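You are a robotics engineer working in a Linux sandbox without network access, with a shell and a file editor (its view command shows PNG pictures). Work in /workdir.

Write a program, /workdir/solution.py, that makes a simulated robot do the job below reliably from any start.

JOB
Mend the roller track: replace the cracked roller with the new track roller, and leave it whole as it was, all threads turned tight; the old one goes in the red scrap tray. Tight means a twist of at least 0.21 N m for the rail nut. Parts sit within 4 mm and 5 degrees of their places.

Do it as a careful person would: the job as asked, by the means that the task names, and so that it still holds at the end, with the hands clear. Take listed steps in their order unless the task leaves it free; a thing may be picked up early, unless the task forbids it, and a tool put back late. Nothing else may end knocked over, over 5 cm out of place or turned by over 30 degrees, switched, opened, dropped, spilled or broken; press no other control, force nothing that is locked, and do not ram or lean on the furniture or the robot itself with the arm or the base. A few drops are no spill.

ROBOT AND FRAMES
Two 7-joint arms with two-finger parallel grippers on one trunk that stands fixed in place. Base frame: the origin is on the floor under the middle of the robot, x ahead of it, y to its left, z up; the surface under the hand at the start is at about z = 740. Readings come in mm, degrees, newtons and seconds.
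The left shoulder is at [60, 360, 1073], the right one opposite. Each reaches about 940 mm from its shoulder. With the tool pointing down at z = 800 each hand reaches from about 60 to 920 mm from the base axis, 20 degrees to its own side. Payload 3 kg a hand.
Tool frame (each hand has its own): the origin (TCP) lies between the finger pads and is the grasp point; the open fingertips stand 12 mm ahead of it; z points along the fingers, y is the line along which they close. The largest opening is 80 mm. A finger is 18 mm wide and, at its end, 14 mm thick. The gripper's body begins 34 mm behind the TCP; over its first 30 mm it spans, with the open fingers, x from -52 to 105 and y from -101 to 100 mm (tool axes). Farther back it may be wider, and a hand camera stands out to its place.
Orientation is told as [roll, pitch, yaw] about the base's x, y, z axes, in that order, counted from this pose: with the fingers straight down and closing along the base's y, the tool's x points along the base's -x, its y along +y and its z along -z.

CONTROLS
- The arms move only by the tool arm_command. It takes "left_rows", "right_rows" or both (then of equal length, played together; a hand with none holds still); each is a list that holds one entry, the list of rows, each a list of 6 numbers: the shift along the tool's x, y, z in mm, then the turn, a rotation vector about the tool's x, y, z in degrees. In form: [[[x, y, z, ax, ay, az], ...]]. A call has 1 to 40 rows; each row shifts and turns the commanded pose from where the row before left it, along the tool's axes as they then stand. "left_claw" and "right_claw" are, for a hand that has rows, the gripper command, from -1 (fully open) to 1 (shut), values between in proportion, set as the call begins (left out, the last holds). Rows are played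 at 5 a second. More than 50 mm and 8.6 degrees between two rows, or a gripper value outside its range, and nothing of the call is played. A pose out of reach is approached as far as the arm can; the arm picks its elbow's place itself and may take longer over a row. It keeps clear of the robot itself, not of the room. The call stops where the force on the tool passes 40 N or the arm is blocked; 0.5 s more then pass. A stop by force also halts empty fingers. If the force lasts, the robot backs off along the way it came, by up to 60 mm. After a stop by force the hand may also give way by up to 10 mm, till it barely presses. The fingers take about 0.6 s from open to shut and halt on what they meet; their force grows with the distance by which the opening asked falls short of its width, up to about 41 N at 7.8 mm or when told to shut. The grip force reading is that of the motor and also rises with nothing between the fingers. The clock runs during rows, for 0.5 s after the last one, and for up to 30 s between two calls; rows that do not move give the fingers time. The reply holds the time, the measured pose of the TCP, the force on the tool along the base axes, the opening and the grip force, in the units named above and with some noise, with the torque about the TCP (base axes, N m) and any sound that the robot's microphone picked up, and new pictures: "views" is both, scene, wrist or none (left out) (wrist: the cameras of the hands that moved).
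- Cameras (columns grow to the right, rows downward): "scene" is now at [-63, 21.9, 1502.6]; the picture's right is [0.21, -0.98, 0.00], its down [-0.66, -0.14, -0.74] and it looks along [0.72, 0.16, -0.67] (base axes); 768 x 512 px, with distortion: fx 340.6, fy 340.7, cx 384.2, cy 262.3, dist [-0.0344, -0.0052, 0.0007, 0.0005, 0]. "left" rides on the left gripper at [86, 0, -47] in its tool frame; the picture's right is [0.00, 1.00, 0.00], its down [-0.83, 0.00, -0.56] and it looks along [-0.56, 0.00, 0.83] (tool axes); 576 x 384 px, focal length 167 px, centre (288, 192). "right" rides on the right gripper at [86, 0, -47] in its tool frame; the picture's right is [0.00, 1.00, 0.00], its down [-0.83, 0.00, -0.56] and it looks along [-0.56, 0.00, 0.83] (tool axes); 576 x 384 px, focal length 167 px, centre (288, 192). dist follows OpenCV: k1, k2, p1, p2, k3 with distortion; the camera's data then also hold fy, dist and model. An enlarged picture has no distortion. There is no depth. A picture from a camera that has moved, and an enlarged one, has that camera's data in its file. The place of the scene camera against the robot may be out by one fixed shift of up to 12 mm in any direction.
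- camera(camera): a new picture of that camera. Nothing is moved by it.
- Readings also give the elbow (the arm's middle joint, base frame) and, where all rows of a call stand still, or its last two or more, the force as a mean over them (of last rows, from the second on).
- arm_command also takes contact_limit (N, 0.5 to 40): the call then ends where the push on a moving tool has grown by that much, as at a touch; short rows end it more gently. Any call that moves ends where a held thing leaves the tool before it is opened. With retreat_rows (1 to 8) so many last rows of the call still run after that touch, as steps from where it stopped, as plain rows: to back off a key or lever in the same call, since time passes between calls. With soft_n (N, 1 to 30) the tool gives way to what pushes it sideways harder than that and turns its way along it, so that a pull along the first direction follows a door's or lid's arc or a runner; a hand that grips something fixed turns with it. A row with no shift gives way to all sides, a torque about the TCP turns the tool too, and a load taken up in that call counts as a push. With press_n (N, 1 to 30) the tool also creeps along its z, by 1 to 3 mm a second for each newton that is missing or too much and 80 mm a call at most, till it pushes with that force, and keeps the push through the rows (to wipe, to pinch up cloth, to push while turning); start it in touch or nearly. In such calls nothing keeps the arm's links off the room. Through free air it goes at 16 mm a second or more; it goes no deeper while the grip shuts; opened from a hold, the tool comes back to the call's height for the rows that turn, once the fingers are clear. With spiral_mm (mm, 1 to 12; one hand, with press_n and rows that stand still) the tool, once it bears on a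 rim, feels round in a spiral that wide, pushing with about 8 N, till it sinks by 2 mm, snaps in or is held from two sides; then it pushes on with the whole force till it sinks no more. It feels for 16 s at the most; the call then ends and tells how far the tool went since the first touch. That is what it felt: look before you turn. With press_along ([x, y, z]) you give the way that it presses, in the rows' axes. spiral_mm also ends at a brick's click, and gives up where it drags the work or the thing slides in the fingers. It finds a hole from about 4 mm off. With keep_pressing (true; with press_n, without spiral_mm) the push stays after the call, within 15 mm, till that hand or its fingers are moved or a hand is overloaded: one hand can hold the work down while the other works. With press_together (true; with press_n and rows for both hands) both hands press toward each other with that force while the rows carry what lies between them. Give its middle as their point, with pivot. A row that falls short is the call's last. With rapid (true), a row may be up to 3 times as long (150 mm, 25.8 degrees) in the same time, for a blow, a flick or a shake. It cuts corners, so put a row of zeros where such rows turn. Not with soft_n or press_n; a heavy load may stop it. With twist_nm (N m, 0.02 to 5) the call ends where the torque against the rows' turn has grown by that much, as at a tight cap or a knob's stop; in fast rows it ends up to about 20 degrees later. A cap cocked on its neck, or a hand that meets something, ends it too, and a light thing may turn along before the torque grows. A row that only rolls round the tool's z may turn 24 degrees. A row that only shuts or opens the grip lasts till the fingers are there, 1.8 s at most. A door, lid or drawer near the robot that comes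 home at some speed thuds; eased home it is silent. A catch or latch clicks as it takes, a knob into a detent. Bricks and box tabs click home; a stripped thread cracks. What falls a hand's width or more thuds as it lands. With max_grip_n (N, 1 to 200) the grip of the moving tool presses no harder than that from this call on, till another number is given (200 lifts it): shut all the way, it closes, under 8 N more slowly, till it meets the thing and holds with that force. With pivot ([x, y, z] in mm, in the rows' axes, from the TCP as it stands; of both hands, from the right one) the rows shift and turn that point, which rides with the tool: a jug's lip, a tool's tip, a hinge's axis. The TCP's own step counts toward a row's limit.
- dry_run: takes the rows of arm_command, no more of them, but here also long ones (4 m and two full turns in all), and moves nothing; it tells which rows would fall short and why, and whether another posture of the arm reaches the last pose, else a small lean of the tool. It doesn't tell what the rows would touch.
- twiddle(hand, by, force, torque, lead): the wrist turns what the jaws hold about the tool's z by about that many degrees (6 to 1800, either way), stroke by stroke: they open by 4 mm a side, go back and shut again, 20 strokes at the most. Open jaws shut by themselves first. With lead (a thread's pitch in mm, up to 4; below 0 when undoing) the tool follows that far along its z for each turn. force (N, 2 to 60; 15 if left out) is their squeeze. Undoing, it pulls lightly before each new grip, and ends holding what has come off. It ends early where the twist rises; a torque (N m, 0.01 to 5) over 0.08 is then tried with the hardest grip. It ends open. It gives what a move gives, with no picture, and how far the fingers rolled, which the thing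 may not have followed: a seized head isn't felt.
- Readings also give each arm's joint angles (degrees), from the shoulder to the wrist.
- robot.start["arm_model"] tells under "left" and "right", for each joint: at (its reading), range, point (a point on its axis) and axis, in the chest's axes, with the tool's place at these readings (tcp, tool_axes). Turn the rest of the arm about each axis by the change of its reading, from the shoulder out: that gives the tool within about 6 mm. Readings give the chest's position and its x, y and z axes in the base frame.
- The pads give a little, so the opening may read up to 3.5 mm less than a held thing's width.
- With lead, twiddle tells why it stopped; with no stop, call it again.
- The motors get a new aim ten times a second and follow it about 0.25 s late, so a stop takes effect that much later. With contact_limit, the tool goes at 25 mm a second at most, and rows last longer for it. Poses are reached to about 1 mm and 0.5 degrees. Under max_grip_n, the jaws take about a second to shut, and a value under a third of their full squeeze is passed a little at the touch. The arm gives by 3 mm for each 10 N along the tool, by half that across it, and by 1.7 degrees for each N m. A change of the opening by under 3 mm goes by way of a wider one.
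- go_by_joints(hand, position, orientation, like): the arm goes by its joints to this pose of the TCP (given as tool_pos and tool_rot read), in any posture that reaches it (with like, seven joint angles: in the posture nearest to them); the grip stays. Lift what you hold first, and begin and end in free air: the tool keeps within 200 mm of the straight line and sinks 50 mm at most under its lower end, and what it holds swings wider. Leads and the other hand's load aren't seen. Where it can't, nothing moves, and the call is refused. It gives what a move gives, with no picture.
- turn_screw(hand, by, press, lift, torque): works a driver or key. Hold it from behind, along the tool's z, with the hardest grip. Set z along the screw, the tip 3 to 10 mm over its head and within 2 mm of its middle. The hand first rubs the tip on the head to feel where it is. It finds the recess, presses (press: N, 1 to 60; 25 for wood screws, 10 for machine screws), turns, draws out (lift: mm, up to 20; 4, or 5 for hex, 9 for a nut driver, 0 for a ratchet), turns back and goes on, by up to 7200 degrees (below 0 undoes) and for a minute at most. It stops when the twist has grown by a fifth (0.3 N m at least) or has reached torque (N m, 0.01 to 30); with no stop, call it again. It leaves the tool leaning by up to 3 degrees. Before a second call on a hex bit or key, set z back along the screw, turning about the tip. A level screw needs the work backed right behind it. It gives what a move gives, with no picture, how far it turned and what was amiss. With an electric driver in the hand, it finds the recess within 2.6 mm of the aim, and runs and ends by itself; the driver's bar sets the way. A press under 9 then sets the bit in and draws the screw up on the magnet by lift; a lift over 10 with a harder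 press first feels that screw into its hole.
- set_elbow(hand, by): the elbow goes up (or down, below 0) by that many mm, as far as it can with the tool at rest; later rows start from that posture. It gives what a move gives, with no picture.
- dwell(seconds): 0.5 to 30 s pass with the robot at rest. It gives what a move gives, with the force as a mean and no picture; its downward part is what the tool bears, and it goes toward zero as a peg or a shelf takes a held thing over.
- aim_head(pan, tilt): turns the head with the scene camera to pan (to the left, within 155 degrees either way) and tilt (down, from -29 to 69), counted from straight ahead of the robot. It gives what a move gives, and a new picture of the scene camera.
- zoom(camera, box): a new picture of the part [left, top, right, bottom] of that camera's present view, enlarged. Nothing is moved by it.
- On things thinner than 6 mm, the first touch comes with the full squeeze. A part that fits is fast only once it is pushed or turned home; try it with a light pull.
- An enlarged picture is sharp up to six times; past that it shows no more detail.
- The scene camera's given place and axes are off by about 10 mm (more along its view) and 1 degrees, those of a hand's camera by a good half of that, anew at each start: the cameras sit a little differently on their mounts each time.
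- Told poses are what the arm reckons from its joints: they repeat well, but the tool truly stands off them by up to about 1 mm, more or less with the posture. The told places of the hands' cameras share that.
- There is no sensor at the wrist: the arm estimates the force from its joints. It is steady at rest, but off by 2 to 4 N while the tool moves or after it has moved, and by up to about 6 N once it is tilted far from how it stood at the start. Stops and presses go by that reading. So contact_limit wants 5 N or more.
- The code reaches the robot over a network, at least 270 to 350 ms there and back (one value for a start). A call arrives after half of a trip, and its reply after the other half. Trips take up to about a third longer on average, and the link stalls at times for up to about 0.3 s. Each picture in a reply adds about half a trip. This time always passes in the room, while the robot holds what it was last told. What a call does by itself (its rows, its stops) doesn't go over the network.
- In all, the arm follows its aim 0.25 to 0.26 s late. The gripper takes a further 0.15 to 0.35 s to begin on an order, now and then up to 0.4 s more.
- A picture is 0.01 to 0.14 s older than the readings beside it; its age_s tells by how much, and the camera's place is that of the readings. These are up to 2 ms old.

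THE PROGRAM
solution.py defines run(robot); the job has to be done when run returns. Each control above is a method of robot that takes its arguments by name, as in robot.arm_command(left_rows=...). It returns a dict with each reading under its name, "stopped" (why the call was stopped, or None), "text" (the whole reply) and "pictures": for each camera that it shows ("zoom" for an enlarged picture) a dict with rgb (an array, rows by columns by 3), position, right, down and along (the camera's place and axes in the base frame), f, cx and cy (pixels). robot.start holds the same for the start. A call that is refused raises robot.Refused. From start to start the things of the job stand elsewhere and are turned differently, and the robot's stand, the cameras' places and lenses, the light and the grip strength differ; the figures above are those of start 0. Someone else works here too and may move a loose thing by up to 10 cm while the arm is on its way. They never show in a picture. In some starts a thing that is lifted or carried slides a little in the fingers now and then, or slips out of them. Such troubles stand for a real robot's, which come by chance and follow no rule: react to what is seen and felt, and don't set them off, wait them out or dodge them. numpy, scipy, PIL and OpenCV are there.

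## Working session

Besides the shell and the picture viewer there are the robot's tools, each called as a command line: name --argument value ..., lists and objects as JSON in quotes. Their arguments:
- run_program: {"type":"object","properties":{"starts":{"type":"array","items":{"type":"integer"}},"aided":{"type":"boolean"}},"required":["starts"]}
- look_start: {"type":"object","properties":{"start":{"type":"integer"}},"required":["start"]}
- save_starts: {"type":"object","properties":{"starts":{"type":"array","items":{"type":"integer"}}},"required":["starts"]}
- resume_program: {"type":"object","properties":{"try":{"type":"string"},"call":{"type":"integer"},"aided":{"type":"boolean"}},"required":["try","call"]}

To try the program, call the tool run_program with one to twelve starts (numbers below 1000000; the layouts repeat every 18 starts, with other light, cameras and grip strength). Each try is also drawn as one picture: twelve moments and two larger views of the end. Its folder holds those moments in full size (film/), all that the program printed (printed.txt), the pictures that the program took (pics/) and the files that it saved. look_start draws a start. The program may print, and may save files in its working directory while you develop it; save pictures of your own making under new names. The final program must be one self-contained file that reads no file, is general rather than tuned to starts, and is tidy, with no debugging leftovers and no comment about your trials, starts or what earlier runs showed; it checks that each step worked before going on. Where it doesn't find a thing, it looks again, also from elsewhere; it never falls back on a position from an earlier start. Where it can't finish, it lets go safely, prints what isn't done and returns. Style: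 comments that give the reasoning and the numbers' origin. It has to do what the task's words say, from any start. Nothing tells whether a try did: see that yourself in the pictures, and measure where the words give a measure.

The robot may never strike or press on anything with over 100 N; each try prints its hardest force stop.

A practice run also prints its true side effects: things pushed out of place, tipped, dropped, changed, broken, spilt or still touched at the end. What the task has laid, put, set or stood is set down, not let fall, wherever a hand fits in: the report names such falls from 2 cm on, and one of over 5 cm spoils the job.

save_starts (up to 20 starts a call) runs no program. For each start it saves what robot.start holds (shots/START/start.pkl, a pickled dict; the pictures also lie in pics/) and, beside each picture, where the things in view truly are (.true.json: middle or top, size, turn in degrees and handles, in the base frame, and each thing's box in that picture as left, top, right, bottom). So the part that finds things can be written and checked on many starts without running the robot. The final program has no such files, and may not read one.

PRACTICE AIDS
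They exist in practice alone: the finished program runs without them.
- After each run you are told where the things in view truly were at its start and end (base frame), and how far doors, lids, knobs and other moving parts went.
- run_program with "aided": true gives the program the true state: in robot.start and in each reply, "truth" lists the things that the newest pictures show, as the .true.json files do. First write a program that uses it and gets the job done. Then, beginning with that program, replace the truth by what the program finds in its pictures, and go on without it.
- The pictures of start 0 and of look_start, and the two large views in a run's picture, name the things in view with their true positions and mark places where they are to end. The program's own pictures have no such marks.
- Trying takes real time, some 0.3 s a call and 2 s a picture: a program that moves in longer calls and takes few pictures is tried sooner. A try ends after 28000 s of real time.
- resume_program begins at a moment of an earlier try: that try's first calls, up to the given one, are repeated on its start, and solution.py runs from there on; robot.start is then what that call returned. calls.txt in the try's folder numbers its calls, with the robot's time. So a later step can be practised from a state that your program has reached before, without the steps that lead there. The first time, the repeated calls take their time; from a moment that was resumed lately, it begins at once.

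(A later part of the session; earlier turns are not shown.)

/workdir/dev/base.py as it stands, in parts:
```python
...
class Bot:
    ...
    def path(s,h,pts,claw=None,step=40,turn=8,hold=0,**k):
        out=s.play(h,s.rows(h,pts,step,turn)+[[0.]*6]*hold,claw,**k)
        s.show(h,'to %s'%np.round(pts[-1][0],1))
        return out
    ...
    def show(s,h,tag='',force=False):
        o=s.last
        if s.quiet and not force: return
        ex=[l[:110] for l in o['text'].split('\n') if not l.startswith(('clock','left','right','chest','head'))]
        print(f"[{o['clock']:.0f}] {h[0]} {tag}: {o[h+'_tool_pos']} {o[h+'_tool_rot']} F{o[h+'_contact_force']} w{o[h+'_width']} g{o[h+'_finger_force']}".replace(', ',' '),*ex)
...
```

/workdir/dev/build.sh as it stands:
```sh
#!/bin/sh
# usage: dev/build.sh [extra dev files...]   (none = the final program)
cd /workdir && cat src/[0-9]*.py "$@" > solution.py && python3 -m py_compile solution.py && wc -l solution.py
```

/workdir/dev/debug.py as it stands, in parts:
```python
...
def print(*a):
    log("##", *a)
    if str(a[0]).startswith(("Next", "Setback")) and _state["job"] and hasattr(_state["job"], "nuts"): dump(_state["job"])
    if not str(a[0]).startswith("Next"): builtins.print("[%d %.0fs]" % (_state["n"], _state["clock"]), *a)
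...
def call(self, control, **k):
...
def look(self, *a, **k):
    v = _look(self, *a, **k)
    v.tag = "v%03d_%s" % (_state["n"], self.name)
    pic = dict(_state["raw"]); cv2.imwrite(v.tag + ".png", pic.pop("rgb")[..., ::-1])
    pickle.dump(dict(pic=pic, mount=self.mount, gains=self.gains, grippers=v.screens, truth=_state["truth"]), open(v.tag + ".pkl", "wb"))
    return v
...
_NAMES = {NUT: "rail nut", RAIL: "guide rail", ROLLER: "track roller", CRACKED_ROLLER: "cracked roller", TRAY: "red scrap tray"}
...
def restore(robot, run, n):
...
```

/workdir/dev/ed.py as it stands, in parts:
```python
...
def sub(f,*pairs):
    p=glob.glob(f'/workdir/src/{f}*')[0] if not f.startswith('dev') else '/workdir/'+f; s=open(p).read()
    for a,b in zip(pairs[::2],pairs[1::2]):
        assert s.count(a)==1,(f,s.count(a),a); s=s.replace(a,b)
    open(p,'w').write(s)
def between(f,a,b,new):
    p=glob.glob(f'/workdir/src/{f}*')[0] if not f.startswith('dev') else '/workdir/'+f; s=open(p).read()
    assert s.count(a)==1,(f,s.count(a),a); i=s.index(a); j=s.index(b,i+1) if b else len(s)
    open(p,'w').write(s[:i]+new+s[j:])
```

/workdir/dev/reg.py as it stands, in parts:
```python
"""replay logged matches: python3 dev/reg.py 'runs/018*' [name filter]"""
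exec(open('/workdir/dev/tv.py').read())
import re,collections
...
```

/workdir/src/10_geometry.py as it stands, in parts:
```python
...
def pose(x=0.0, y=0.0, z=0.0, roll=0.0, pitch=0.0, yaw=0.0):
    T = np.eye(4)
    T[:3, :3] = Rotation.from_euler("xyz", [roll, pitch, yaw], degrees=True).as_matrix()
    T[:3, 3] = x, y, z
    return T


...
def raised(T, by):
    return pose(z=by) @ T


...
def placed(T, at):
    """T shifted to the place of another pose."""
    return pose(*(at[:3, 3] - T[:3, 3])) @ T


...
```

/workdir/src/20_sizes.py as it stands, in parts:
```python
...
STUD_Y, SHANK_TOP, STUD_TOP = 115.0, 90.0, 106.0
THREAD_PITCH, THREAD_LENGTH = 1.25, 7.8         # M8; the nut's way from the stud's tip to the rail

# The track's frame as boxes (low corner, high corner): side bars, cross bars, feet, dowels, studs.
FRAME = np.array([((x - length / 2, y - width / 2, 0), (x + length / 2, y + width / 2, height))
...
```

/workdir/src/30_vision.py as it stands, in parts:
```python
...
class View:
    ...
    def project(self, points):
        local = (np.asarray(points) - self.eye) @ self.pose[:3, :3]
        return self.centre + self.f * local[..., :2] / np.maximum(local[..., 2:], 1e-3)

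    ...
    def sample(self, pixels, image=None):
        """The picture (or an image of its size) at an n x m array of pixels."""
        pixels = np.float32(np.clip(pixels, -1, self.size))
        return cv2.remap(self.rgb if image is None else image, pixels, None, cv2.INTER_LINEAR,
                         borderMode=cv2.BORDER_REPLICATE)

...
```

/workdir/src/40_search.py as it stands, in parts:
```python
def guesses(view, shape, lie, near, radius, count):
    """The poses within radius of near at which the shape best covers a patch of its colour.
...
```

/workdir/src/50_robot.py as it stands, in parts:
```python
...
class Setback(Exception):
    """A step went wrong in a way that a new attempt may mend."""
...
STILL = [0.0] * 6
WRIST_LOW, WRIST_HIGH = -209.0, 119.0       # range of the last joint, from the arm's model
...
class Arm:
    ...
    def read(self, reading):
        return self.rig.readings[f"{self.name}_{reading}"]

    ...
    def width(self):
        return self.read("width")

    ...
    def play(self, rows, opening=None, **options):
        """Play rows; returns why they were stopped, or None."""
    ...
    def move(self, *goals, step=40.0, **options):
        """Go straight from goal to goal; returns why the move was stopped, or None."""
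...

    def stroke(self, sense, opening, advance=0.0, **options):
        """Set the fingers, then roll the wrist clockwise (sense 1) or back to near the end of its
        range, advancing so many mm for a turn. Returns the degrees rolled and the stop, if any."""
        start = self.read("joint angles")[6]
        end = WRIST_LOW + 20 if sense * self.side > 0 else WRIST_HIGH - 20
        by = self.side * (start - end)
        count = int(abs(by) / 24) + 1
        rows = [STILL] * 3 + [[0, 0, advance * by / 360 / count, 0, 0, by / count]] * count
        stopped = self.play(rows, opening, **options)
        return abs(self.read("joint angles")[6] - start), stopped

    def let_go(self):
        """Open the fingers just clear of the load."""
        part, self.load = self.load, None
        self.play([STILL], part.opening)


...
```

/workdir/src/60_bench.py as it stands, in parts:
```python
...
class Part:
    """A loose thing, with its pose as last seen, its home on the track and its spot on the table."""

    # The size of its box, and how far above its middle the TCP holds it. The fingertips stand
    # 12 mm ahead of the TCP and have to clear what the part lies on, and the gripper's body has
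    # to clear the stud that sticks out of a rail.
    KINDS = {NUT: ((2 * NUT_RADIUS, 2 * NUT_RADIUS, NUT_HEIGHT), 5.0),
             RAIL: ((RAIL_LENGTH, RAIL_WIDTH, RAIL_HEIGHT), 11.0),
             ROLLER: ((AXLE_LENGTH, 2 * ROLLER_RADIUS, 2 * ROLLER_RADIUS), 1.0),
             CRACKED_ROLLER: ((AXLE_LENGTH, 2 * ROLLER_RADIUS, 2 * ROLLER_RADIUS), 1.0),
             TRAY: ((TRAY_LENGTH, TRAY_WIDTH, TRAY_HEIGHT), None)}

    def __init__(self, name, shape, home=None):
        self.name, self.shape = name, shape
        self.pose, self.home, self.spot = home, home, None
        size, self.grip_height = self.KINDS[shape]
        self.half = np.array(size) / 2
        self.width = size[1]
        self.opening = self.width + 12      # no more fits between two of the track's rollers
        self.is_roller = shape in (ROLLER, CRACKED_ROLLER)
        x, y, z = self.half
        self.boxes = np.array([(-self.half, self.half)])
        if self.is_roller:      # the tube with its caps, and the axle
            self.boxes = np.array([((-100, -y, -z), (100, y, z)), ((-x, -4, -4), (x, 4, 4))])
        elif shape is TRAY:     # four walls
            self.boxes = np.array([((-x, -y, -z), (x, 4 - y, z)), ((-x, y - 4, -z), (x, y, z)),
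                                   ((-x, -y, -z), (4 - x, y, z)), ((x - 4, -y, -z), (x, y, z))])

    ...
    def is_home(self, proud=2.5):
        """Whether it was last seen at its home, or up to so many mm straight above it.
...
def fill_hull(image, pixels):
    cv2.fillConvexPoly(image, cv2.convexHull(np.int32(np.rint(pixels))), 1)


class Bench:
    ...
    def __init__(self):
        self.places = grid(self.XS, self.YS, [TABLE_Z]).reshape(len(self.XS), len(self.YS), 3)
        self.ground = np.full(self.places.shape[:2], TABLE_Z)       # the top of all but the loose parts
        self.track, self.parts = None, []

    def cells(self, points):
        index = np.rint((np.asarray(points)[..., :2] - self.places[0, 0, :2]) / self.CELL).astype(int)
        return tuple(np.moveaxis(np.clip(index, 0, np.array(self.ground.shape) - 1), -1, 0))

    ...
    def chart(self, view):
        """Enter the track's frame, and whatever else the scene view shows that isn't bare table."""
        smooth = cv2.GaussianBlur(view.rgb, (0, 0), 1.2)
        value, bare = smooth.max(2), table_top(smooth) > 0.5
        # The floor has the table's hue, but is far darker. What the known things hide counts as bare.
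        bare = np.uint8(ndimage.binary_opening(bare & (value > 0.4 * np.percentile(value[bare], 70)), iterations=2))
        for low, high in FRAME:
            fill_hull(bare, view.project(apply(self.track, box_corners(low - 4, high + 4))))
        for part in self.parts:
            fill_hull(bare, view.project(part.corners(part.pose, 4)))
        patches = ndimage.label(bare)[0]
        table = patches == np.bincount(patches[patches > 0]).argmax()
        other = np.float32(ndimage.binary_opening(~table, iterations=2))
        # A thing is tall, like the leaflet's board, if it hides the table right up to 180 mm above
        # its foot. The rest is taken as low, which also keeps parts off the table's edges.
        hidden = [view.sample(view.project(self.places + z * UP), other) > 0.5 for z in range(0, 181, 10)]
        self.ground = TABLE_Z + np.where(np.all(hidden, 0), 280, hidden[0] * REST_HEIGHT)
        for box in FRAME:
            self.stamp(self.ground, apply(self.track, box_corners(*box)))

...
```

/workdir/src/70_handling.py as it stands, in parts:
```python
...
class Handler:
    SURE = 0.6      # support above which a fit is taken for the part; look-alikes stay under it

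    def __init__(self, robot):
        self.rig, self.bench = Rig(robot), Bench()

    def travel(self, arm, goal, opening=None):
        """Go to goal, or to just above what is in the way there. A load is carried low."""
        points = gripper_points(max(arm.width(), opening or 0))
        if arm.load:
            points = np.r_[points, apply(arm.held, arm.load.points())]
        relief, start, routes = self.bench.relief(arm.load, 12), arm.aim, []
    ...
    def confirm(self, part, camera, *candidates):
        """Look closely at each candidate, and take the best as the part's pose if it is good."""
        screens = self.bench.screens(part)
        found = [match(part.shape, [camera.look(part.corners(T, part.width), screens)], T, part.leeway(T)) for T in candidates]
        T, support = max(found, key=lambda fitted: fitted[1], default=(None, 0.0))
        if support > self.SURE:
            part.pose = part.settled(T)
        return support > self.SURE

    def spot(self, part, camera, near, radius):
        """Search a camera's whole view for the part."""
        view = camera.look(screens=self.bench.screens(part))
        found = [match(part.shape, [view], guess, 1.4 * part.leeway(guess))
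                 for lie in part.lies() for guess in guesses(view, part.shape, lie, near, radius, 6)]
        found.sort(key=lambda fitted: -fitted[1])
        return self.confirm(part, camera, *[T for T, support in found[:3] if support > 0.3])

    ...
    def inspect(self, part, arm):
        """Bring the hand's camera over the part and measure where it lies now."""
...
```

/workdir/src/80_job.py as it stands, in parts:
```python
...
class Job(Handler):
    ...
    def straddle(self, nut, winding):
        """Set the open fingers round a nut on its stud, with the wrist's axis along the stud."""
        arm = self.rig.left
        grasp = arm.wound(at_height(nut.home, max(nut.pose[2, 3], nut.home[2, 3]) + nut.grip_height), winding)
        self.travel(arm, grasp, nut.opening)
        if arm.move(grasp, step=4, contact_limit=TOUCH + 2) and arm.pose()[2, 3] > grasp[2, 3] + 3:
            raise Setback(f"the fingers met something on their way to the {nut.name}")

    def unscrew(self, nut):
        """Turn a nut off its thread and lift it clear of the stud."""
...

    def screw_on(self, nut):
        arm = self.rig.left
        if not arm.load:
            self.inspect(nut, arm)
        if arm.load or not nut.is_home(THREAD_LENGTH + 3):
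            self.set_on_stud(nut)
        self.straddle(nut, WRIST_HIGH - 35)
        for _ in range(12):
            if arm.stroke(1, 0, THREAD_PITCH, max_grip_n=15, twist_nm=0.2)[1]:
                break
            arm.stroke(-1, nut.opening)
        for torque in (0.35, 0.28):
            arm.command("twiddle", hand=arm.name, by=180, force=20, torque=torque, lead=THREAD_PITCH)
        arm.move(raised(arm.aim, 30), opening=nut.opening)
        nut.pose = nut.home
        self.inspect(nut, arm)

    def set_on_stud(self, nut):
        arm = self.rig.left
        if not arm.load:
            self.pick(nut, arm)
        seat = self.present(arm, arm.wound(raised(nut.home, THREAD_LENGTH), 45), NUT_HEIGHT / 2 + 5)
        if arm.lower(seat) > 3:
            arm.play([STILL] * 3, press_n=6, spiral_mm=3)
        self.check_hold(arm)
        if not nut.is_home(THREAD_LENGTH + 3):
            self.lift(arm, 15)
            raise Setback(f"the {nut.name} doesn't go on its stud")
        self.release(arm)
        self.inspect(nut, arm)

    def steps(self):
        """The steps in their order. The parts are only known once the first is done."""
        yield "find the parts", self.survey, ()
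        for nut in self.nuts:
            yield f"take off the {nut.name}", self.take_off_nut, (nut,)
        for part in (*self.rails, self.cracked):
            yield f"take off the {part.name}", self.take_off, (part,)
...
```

```bash
cd /workdir && cat dev/lg.sh; grep -v dwell runs/020_start33/log.txt | cut -c1-260 | head -50; echo; W=260 dev/lg.sh 018_start33 300 325
```

```text
#!/bin/sh
# dev/lg.sh run from to [grep pattern]
awk -v a=$2 -v b=$3 '{n=substr($1,2)+0} n>=a&&n<=b' /workdir/runs/$1/log.txt | grep -E "${4:-.}" | sed -E "s/, / /g; s/ +/ /g; s/'//g; s/(left|right)_//g; s/arm_com //; s/-0\. /0 /g; s/\. / /g; s/\.0([] ])/\1/g; s/ from \[[^]]*\]//; s/contact_limit/cl/; s/(left|right) joints allow[^]]*]//g; s/stopped in row ([0-9]+) \((left|right) hand\):/STOP\1/" | cut -c1-${W:-200}
[302 959] l arm_com {'left_rows': 13, 'max_grip_n': 200, 'left_claw': 1.0} [739.6, 35.6, 842.2] [0.0, 0.2, -146.6] [0.7, -4.7, -0.1] 28.8 34.7 tz 0.03 j7 -104.7 left joints allow a turn about the tool's z of: [110.0, -250.0]
[303 962] l arm_com {'left_rows': 13, 'left_claw': -0.05} [738.7, 35.5, 841.1] [0.0, 0.6, -119.4] [0.5, 2.3, -0.4] 72.5 34.7 tz -4.77 j7 -78.3 left joints allow a turn about the tool's z of: [140.0, -220.0] stops so far: 1 stopped in row 8 (left hand): the arm
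[304 968] l arm_com {'left_rows': 5, 'left_claw': 1.0} [738.7, 35.5, 841.1] [0.1, 0.6, -119.3] [0.4, 1.8, -0.2] 72.5 35.2 tz -5.35 j7 -78.3 left joints allow a turn about the tool's z of: [140.0, -220.0] stops so far: 1
[320 990] l arm_com {'left_rows': 1} [738.7, 35.6, 841.1] [0.0, 0.9, -129.2] [3.2, 0.5, 0.9] 53.9 34.8 tz -3.0 j7 -87.5 left joints allow a turn about the tool's z of: [130.0, -230.0] stops so far: 1
[336 1012] l arm_com {'left_rows': 1} [738.6, 35.7, 841.1] [0.0, 0.7, -135.5] [1.0, 0.3, 3.0] 46.2 34.9 tz -2.19 j7 -93.7 left joints allow a turn about the tool's z of: [120.0, -230.0] stops so far: 1
[352 1033] l arm_com {'left_rows': 1} [739.1, 35.7, 841.1] [-0.1, 0.7, -142.7] [1.4, -2.5, 1.4] 39.7 32.8 tz -1.55 j7 -100.5 left joints allow a turn about the tool's z of: [120.0, -240.0] stops so far: 1
[368 1056] l arm_com {'left_rows': 1} [738.8, 35.7, 841.5] [-0.2, 0.5, -150.1] [1.2, -2.0, -0.3] 34.1 32.2 tz -1.24 j7 -107.7 left joints allow a turn about the tool's z of: [110.0, -250.0] stops so far: 1
[384 1077] l arm_com {'left_rows': 1} [739.6, 35.7, 841.8] [-0.3, 0.5, -157.8] [2.5, -1.6, 0.8] 29.8 33.2 tz -1.17 j7 -115.1 left joints allow a turn about the tool's z of: [100.0, -260.0] stops so far: 1
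[400 1098] l arm_com {'left_rows': 1} [739.5, 35.8, 841.8] [-0.3, 0.5, -163.9] [0.9, -1.1, 0.7] 29.4 31.8 tz -0.02 j7 -120.9 left joints allow a turn about the tool's z of: [90.0, -270.0] stops so far: 1
[416 1119] l arm_com {'left_rows': 1} [739.4, 35.9, 841.8] [-0.3, 0.5, -172.1] [1.1, -2.8, 1.2] 29.4 32.2 tz -0.04 j7 -128.8 left joints allow a turn about the tool's z of: [80.0, -270.0] stops so far: 1
[432 1140] l arm_com {'left_rows': 1} [739.4, 36.1, 841.8] [-0.3, 0.5, 179.7] [1.0, 0.1, 1.1] 29.4 32.1 tz -0.11 j7 -136.5 left joints allow a turn about the tool's z of: [80.0, -280.0] stops so far: 1
[448 1161] l arm_com {'left_rows': 1} [739.4, 36.4, 841.7] [-0.2, 0.4, 171.8] [0.7, -1.2, -0.1] 29.4 31.7 tz -0.11 j7 -144.2 left joints allow a turn about the tool's z of: [70.0, -290.0] stops so far: 1
[464 1182] l arm_com {'left_rows': 1} [739.4, 36.5, 841.6] [-0.3, 0.4, 163.9] [-1.9, 1.9, 1.0] 29.4 31.1 tz -0.18 j7 -151.8 left joints allow a turn about the tool's z of: [60.0, -300.0] stops so far: 1
[480 1203] l arm_com {'left_rows': 1} [739.4, 36.4, 841.7] [-0.3, 0.1, 157.9] [-2.0, 2.8, 1.2] 30.1 34.0 tz 0.87 j7 -157.8 left joints allow a turn about the tool's z of: [50.0, -310.0] stops so far: 1
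[496 1225] l arm_com {'left_rows': 1} [739.2, 36.8, 842.7] [-0.2, 0.1, 148.0] [-2.5, 2.6, 4.4] 29.1 34.6 tz -0.02 j7 -167.4 left joints allow a turn about the tool's z of: [40.0, -310.0] stops so far: 1
[512 1246] l arm_com {'left_rows': 1} [739.4, 36.9, 842.7] [-0.4, 0.1, 140.5] [-2.8, 4.3, 3.9] 29.1 34.9 tz 0.13 j7 -174.6 left joints allow a turn about the tool's z of: [40.0, -320.0] stops so far: 1
[513 1247] l arm_com {'left_rows': 1, 'left_claw': -0.05} [739.7, 35.4, 842.0] [-0.4, 0.1, 139.7] [1.8, -3.3, 0.9] 42.2 0.0 tz -0.03 j7 -175.3 left joints allow a turn about the tool's z of: [40.0, -320.0] stops so far: 1

[300 845] l {rows: 7 cl: 9.0} [740.9 36.4 850.8] [0 0.1 58.4] [2.4 -1.5 0.6] 41.9 0 tz -0.02 j7 85.8 
[301 850] l {rows: 15 max_grip_n: 15 twist_nm: 0.2 claw: 1.0} [740.3 36.3 850.2] [-0.2 0 143.3] [-4.3 -1.2 0.9] 29.8 12.2 tz -0.08 j7 -171.9 
[302 854] l {rows: 15 claw: -0.05} [740.9 35.9 849.8] [0.1 -0.2 54.9] [2.4 -0.5 -0.7] 41.9 0 tz -0.15 j7 82.8 
[303 859] l {rows: 15 max_grip_n: 15 twist_nm: 0.2 claw: 1.0} [740.3 36.3 848.6] [0.1 0.1 142.4] [-2 -2.5 0.7] 29.4 13.6 tz -0.18 j7 -172.8 
[304 863] l {rows: 15 claw: -0.05} [741 36.1 849.8] [0.1 -0.2 54.8] [1.4 -1.1 -0.1] 41.5 0 tz -0.07 j7 83.2 
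[305 868] l {rows: 15 max_grip_n: 15 twist_nm: 0.2 claw: 1.0} [739.9 36.4 847.7] [0 0.1 142.1] [-2.3 -3 1.5] 29.4 14.1 tz -0.1 j7 -172.8 
[306 873] l {rows: 15 claw: -0.05} [740.9 36.5 847.7] [0.1 0 54.4] [0.5 -2.2 -0.1] 41.5 0.1 tz -0.15 j7 82.5 
[307 878] l {rows: 15 max_grip_n: 15 twist_nm: 0.2 claw: 1.0} [740.2 36.2 846.7] [-0.1 -0.1 142.3] [-3.4 -2.5 0] 29.4 12.9 tz -0.04 j7 -172.6 
[308 882] l {rows: 15 claw: -0.05} [741 37.5 846.3] [-0.1 0.1 55] [0.1 -1.8 0.8] 42.5 0.1 tz -0.02 j7 83.1 
[309 887] l {rows: 15 max_grip_n: 15 twist_nm: 0.2 claw: 1.0} [739.8 36.3 845.4] [-0.1 0 141.6] [-2.6 -3 1.2] 29.1 13.6 tz -0.14 j7 -173 
[310 891] l {rows: 15 claw: -0.05} [741.1 36.4 845.2] [0.1 -0.1 55] [1.3 -2.4 -0.4] 42.2 0 tz -0.21 j7 83.4 
[311 896] l {rows: 15 max_grip_n: 15 twist_nm: 0.2 claw: 1.0} [740 36.2 844.2] [-0.1 0.1 141.5] [-1.6 -1.8 0.8] 29.1 13.9 tz -0.08 j7 -173.1 
[312 901] l {rows: 15 claw: -0.05} [741.5 36.5 844.9] [0 -0.2 54.4] [2.3 -1.7 0.6] 42.2 0.1 tz -0.08 j7 82.8 
[313 905] l {rows: 15 max_grip_n: 15 twist_nm: 0.2 claw: 1.0} [740.3 36 842.5] [-0.1 0.1 141.8] [0.6 -2.2 0.2] 28.8 13.8 tz -0.01 j7 -172.8 
[314 909] l {rows: 15 claw: -0.05} [741.2 36.9 842.8] [0 0.1 54.3] [1.9 -1.3 0.4] 41.9 0.1 tz -0.04 j7 82.6 
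[315 915] l {rows: 15 max_grip_n: 15 twist_nm: 0.2 claw: 1.0} [740.4 36 842.3] [-0.1 0 142.4] [0.5 -3.9 1.4] 29.1 14.2 tz -0.03 j7 -172.3  STOP15 the torque grew by the amount asked; the commanded pose is now the measured one
[316 957] l twiddle {hand: left by: 180 force: 20 torque: 0.35 lead: 1.25} [740.6 35.9 843.7] [-0.1 0.5 160.6] [1.8 -0.1 0.3] 68.2 0.1 tz -0.12 j7 -156.7 fingers rolled: 143 strokes: 4 stopped: the twist at the wrist rose to the torque asked for
[317 984] l twiddle {hand: left by: 180 force: 20 torque: 0.28 lead: 1.25} [740.3 36.6 843.8] [0.1 -0.1 -68.1] [0.9 -1.8 -1.4] 44.6 0 tz -0.18 j7 -34.8 fingers rolled: 44 strokes: 3 stopped: the twist at the wrist rose to the torque asked for
[318 986] l {rows: 1 claw: -0.05} [740.2 36.8 874] [0.1 -0.1 -68] [-0.7 -3.1 0.4] 41.9 0 tz -0.04 j7 -35.1 
[319 987] l {rows: 3 claw: -0.05} [741.1 36.5 905.3] [0 0 -70.3] [1.3 -0.9 2] 41.9 0 tz -0.19 j7 -37.5 
[320 987] match rail nut [v320_left] 0.74 [740.5 36.6 839.2 0 0 6.7] TRUE [740 35 839] yaw -23 tilt 0
[321 997] l {rows: 40} [392.4 505.4 1052.4] [-0.1 -0.3 -10.7] [1.3 -1.9 0.3] 41.9 0.1 tz -0.12 j7 -33.8 
[322 999] l {rows: 8} [329.1 589.5 1079.5] [-0.1 -0.2 0.1] [1 -0.7 1.3] 41.9 0 tz -0.01 j7 -35.5 
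[322 999] ## The track is mended.
```

```bash
cd /workdir && grep dwell runs/020_start33/log.txt | sed -E 's/.*tz ([-0-9.]+).*/\1/' | tr '\n' ' '; cat > dev/x1.py <<'EOF'
def torque(j, n=5, s=0.5):
    return [j.rig.call("dwell", seconds=s)["left_wrist_torque"][2] for _ in range(n)]
def true(j, part):
    j.rig.left.camera.look(); t = min([t for t in _state["truth"] if t["name"] == _NAMES[part.shape] and "centre" in t], key=lambda t: np.linalg.norm(part.pose[:3, 3] - t["centre"]))
    return t["centre"], t["yaw"], t["tilt"]
def run(robot):
    j = restore(robot, "018_start33", 277); a = j.rig.left; nut = j.nuts[1]; nut.pose = nut.home
    P = builtins.print
    a.move(placed(a.aim, raised(nut.home, 7)))
    a.play([STILL] * 3 + [[0, 0, 0.0, 0, 0, 20]] * 11, 0, max_grip_n=200)
    a.play([STILL] * 3 + [[0, 0, 0, 0, 0, -20]] * 10, 42); a.play([STILL] * 5, 0)
    for i in range(22):
        t = torque(j); P(a.read("tool_rot")[2], true(j, nut)[1], "%.2f" % np.mean(t), a.width(), a.read("finger_force"), end=" | ")
        a.play([[0, 0, 0, 0, 0, 6]])
    a.play([STILL], 42); P("\nopen", true(j, nut), "%.2f" % np.mean(torque(j)))
EOF
dev/build.sh dev/debug.py dev/x1.py
```

```text
-0.01 -0.02 -0.04 -0.02 -0.04 -0.05 -0.05 -0.06 -0.02 0.0 0.03 0.08 0.03 0.07 0.05 0.04 0.03 0.03 0.03 0.02 -5.39 -5.36 -5.34 -5.39 -5.36 -5.37 -5.34 -5.35 -5.36 -5.36 -5.35 -5.38 -5.37 -5.38 -3.0 -3.0 -3.0 -2.97 -3.0 -2.99 -2.98 -3.01 -3.0 -3.01 -2.99 -2.99 -3.0 -2.98 -2.09 -2.09 -2.11 -2.09 -2.08 -2.08 -2.08 -2.09 -2.08 -2.07 -2.06 -2.05 -2.08 -2.07 -1.56 -1.57 -1.55 -1.55 -1.59 -1.6 -1.58 -1.57 -1.59 -1.6 -1.59 -1.59 -1.6 -1.58 -1.24 -1.25 -1.22 -1.23 -1.22 -1.24 -1.28 -1.25 -1.25 -1.25 -1.24 -1.26 -1.24 -1.23 -1.18 -1.17 -1.17 -1.17 -1.14 -1.13 -1.15 -1.14 -1.14 -1.12 -1.13 -1.13 -1.15 -1.13 0.02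 -0.01 -0.03 -0.08 -0.1 -0.17 -0.13 -0.1 -0.08 -0.04 -0.03 -0.04 -0.01 0.03 0.01 -0.06 0.0 -0.02 -0.04 -0.08 -0.13 -0.2 -0.24 -0.16 -0.24 -0.27 -0.19 -0.32 -0.05 -0.03 -0.1 -0.07 -0.02 -0.12 -0.04 -0.04 -0.01 0.04 0.01 -0.07 -0.12 -0.04 -0.15 -0.2 -0.16 -0.18 -0.17 -0.18 -0.16 -0.17 -0.17 -0.15 -0.17 -0.16 -0.17 -0.18 -0.11 -0.06 -0.03 -0.11 -0.15 -0.14 -0.14 -0.14 -0.12 -0.13 -0.13 -0.12 -0.15 -0.12 0.82 0.84 0.81 0.81 0.8 0.79 0.81 0.81 0.8 0.78 0.8 0.8 0.81 0.8 -0.06 -0.07 -0.05 0.04 0.04 0.04 0.08 0.0 -0.02 -0.07 -0.03 -0.13 -0.14 -0.1 -0.05 -0.04 -0.05 -0.04 -0.03 -0.04 -0.03 -0.04 -0.02 -0.03 -0.01 -0.01 -0.02 -0.03 1377 solution.py
```

resume_program --try "018_start33" --call 314 --aided true

```text
start 33: the program ran to its end; ended at 1122 s after 169 calls; force stops 0; side effects: none; picture: runs/021_start33/film.png
truly, at the start (base frame, mm): track roller middle [627.0, 150.0, 785.0], turned -90.0 degrees; track roller middle [490.0, 252.0, 765.0], turned 102.0 degrees; track roller middle [777.0, 150.0, 785.0], turned -90.0 degrees; track roller middle [852.0, 150.0, 785.0], turned -90.0 degrees; guide rail middle [740.0, 265.0, 810.0], turned -90.0 degrees; guide rail middle [740.0, 35.0, 810.0], turned -90.0 degrees; rail nut middle [740.0, 265.0, 839.0], turned -90.0 degrees; rail nut middle [740.0, 35.0, 839.0], turned -90.0 degrees; cracked roller middle [702.0, 150.0, 785.0], turned -90.0 degrees; red scrap tray top [740.0, -220.0, 745.0], turned -90.0 degrees; roller rest middle [660.0, 470.0, 749.0], turned -90.0 degrees; red scrap tray middle [740.0, -220.0, 760.0], turned -90.0 degrees
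truly, at the end (base frame, mm): track roller middle [627.0, 150.0, 785.0], turned -90.0 degrees; track roller middle [703.0, 150.0, 785.0], turned 90.0 degrees; track roller middle [777.0, 150.0, 785.0], turned -90.0 degrees; track roller middle [853.0, 149.0, 785.0], turned -90.0 degrees; guide rail middle [741.0, 265.0, 810.0], turned -89.0 degrees; guide rail middle [741.0, 35.0, 810.0], turned -90.0 degrees; rail nut middle [740.0, 265.0, 839.0], turned 99.0 degrees; rail nut middle [740.0, 35.0, 839.0], turned -42.0 degrees; cracked roller middle [742.0, -218.0, 770.0], turned -180.0 degrees; red scrap tray top [740.0, -220.0, 745.0], turned -90.0 degrees; red scrap tray middle [740.0, -220.0, 760.0], turned -90.0 degrees
34.1 26.0 0.03 28.8 35.2 | 27.9 20.0 -0.09 28.8 35.4 | 22.3 14.0 0.00 28.8 35.0 | 16.0 8.0 -0.03 28.8 34.9 | 10.3 2.0 -0.00 28.8 35.0 | 4.0 -5.0 0.01 28.8 35.4 | -2.1 -11.0 0.07 28.8 34.9 | -8.0 -18.0 -0.09 28.8 34.7 | -13.8 -24.0 -0.01 28.8 34.9 | -19.8 -30.0 0.07 28.8 35.0 | -25.7 -34.0 0.09 28.8 34.3 | -31.8 -34.0 0.07 29.1 35.2 | -37.9 -35.0 0.01 29.1 34.8 | -44.4 -34.0 -0.24 28.8 34.8 | -49.8 -35.0 -0.06 28.5 35.3 | -55.8 -39.0 0.05 28.5 35.1 | -61.8 -41.0 0.02 28.8 35.0 | -67.9 -41.0 0.04 29.1 35.2 | -74.0 -41.0 -0.16 29.1 35.3 | -80.2 -41.0 -0.15 28.8 34.9 | -86.0 -41.0 0.09 28.5 35.5 | -91.6 -42.0 0.01 28.8 34.3 | 
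open ([740.0, 35.0, 839.0], -42.0, 0) 0.02
```

```bash
cd /workdir && for r in 002 003 004 005 006 007; do echo "== $r"; wc runs/${r}_start13/printed.txt; done; grep -l "twist_nm\|torque=" dev/e*.py; grep arm_com runs/021_start33/log.txt | sed -E 's/.*tz ([-0-9.]+).*/\1/' | tr '\n' ' '; echo; grep dwell runs/021_start33/log.txt | sed -E 's/.*tz ([-0-9.]+).*/\1/' | tr '\n' ' '
```

```text
== 002
  28  305 2108 runs/002_start13/printed.txt
== 003
  23  430 2680 runs/003_start13/printed.txt
== 004
  7 145 875 runs/004_start13/printed.txt
== 005
  21  697 3662 runs/005_start13/printed.txt
== 006
   69  1875 10017 runs/006_start13/printed.txt
== 007
  12  525 2556 runs/007_start13/printed.txt
dev/e5.py
dev/e6.py
dev/e7.py
0.02 -0.05 -0.03 -0.05 -0.05 0.0 -0.05 -0.1 0.05 0.14 -0.03 0.1 0.32 0.38 0.35 0.24 -0.02 0.31 0.52 0.38 0.32 0.14 0.03 0.24 0.21 0.29 0.01 
-0.05 0.01 0.02 0.08 0.1 -0.1 -0.13 -0.11 -0.08 -0.05 0.0 -0.02 -0.01 0.0 0.04 0.0 0.01 -0.04 -0.06 -0.06 -0.04 0.01 0.0 -0.02 0.03 -0.01 0.0 0.02 0.02 0.02 0.07 0.13 0.1 0.03 0.02 0.06 -0.11 -0.17 0.02 -0.23 0.0 0.02 0.05 0.03 -0.14 0.11 -0.06 0.19 0.07 0.02 0.13 0.1 0.17 -0.03 0.09 0.15 -0.01 0.25 0.0 -0.02 0.25 0.21 -0.11 -0.3 0.02 -0.14 -0.07 -0.32 -0.36 -0.29 0.05 0.14 -0.16 -0.3 -0.03 0.36 -0.17 0.05 0.25 -0.22 -0.11 -0.1 0.21 0.12 -0.01 0.28 -0.18 0.02 -0.22 0.32 -0.04 -0.12 -0.32 -0.21 -0.12 -0.1 0.06 -0.09 -0.24 -0.4 0.01 -0.06 0.15 0.22 0.11 0.01 -0.12 0.12 -0.03 0.06 0.05 0.01 0.02 0.02 0.01 
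```

```bash
cd /workdir && cat dev/ed.py
for r in runs/01[678]_*; do echo -n "$r "; grep -E "claw': 1.0" $r/log.txt | grep "200" | sed -E 's/.*\] ([0-9.]+) ([0-9.]+) tz.*/\2/' | sort -n | tail -1; echo; done | grep .
```

```text
import glob
def sub(f,*pairs):
    p=glob.glob(f'/workdir/src/{f}*')[0] if not f.startswith('dev') else '/workdir/'+f; s=open(p).read()
    for a,b in zip(pairs[::2],pairs[1::2]):
        assert s.count(a)==1,(f,s.count(a),a); s=s.replace(a,b)
    open(p,'w').write(s)
def between(f,a,b,new):
    p=glob.glob(f'/workdir/src/{f}*')[0] if not f.startswith('dev') else '/workdir/'+f; s=open(p).read()
    assert s.count(a)==1,(f,s.count(a),a); i=s.index(a); j=s.index(b,i+1) if b else len(s)
    open(p,'w').write(s[:i]+new+s[j:])
runs/016_start0 
runs/016_start1 
runs/016_start11 
runs/016_start15 
runs/016_start5 
runs/016_start9 
runs/017_start0 41.5
runs/017_start1 36.7
runs/017_start15 40.4
runs/017_start5 39.5
runs/018_start19 
runs/018_start23 
runs/018_start30 44.3
runs/018_start33 35.7
```

View /workdir/runs/018_start33/film.png

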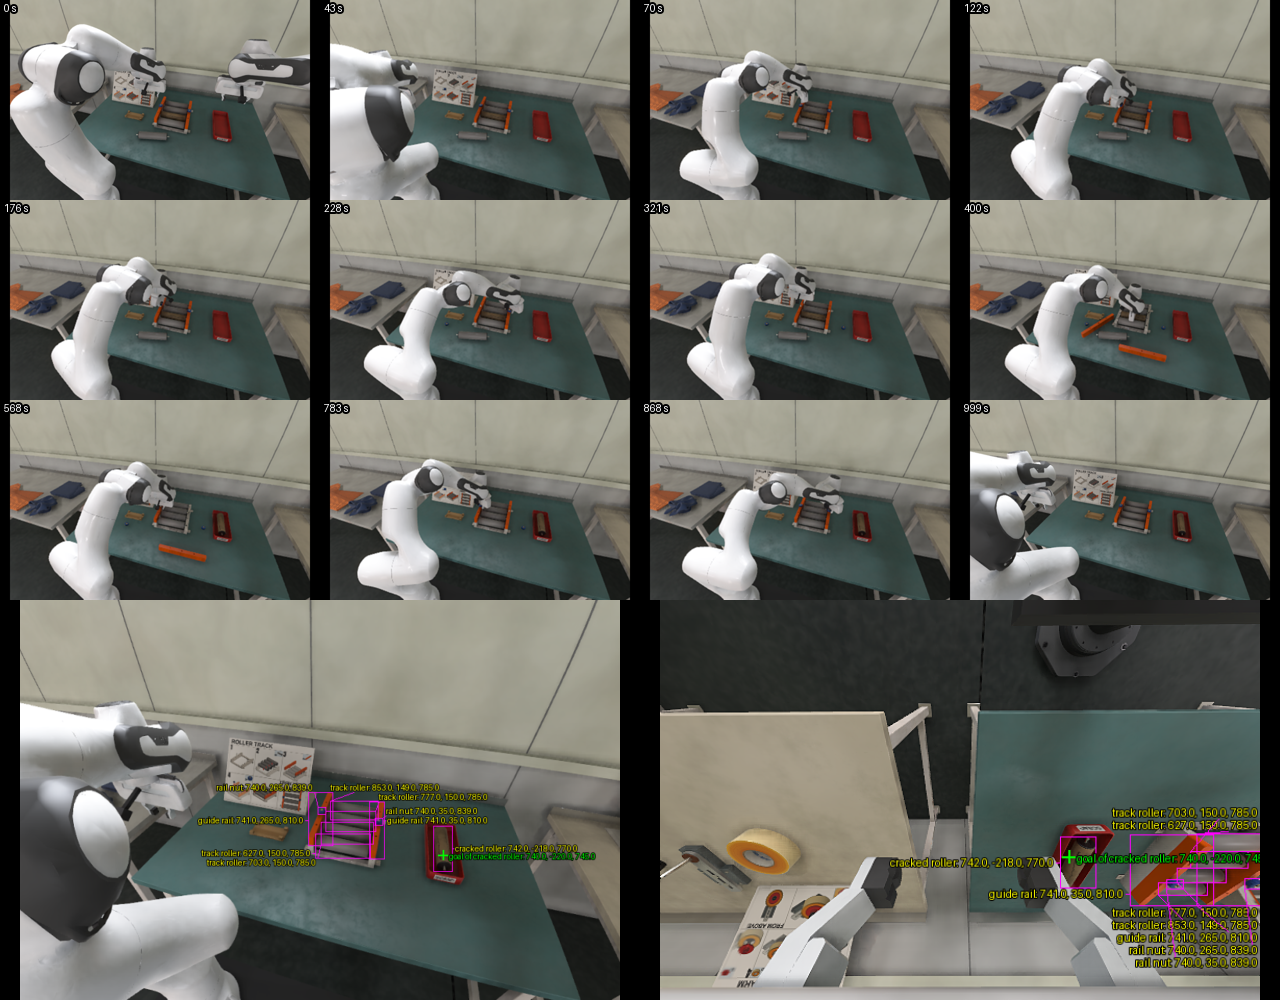

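```bash
cd /workdir && cat > /tmp/e.py <<'EOF'
import sys; sys.path.insert(0,'/workdir/dev')
from ed import *
between('50','    def stroke(','    def let_go','''    def stroke(self, sense, opening, pitch=0.0, lowest=0.0, **options):
        """Set the fingers, then roll the wrist clockwise (sense 1) or back to near the end of its
        range. The hand follows a thread of this pitch, but not below the height given as lowest.
        Returns the degrees asked for and the stop, if any."""
        end = WRIST_LOW + 20 if sense * self.side > 0 else WRIST_HIGH - 20
        by = self.side * (self.read("joint angles")[6] - end)
        sink = min(pitch * by / 360, self.aim[2, 3] - lowest)
        count = int(abs(by) / 24) + 1
        rows = [STILL] * 3 + [[0, 0, sink / count, 0, 0, by / count]] * count
        return abs(by), self.play(rows, opening, **options)

    def twists(self, count):
        """Roll clockwise in steps of 6 degrees; returns the torque against each."""
        torques = []
        for _ in range(count):
            self.play([[0, 0, 0, 0, 0, 6]])
            torques.append(self.read("wrist_torque")[2])
        return np.array(torques)

''')
sub('60','NUT_HEIGHT), 5.0)','NUT_HEIGHT), 7.0)',
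'''        self.track, self.parts = None, []
''','''        self.table = np.ones(self.ground.shape, np.uint8)           # 1 within the table's outline
        self.track, self.parts = None, []
''',
'''        other = np.float32(ndimage.binary_opening(~table, iterations=2))
''','''        self.table = np.zeros_like(self.table)
        fill_hull(self.table, np.argwhere(view.sample(view.project(self.places), np.float32(table)) > 0.5)[:, ::-1])
        other = np.float32(ndimage.binary_opening(~table, iterations=2))
''',
'''        x, y, z = self.half
''','''        # The share of its outline that a picture has to show. Other grey bars look much like a roller.
        self.proof = 0.7 if self.is_roller else 0.55
        x, y, z = self.half
''')
sub('70','''    SURE = 0.6      # support above which a fit is taken for the part; look-alikes stay under it

''','','''        if support > self.SURE:''','''        if support > part.proof:''','return support > self.SURE','return support > part.proof',
'''for guess in guesses(view, part.shape, lie, near, radius, 6)]''','''for guess in guesses(view, part.shape, lie, near, radius, 6)
                 if self.bench.table[self.bench.cells(guess[:3, 3])]]''')
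between('80','    def screw_on(','    def set_on_stud','''    def screw_on(self, nut):
        """Run a nut down its thread with a light grip, and tighten it."""
        arm = self.rig.left
        if not arm.load:
            self.inspect(nut, arm)
        if arm.load or not nut.is_home(THREAD_LENGTH + 3):
            self.set_on_stud(nut)
        self.straddle(nut, WRIST_HIGH - 35)
        lowest = nut.home[2, 3] + nut.grip_height
        for _ in range(14):
            _, stopped = arm.stroke(1, 0, THREAD_PITCH, lowest, max_grip_n=18, twist_nm=0.2)
            arm.stroke(-1, nut.opening)
            if (stopped or arm.aim[2, 3] < lowest + 0.3) and self.tighten(nut):
                break
        else:
            raise Setback(f"the {nut.name} doesn't get tight")
        arm.move(raised(arm.aim, 30))
        nut.pose = nut.home
        self.inspect(nut, arm)
        if not nut.is_home(THREAD_LENGTH / 2):
            self.unscrew(nut)
            raise Setback(f"the {nut.name} jammed short of the rail")

    def tighten(self, nut):
        """Turn a nut on with a firm grip; returns whether the twist showed it to be tight.

        At 35 N the fingers slip over the lobes at 0.3 to 0.5 N m, which spares the thread. The
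        twist sags between lobes, so its peaks count, less what the same steps read in free air."""
        arm = self.rig.left
        idle = arm.twists(4).mean()
        arm.play([STILL] * 4, 0, max_grip_n=35)
        twist = np.sort(arm.twists(12))[-4:].mean() - idle
        arm.play([STILL], nut.opening)
        print(f"The twist on the {nut.name} is {twist:.2f} N m.")
        return twist > 1.25 * TIGHT

''')
sub('20','''# The track's frame as boxes''','''TIGHT = 0.21                                    # N m, as the job asks

# The track's frame as boxes''','''from the stud's tip to the rail

''','''from the stud's tip to the rail
''')
EOF
python3 /tmp/e.py && dev/build.sh dev/debug.py
```

```text
1394 solution.py
```

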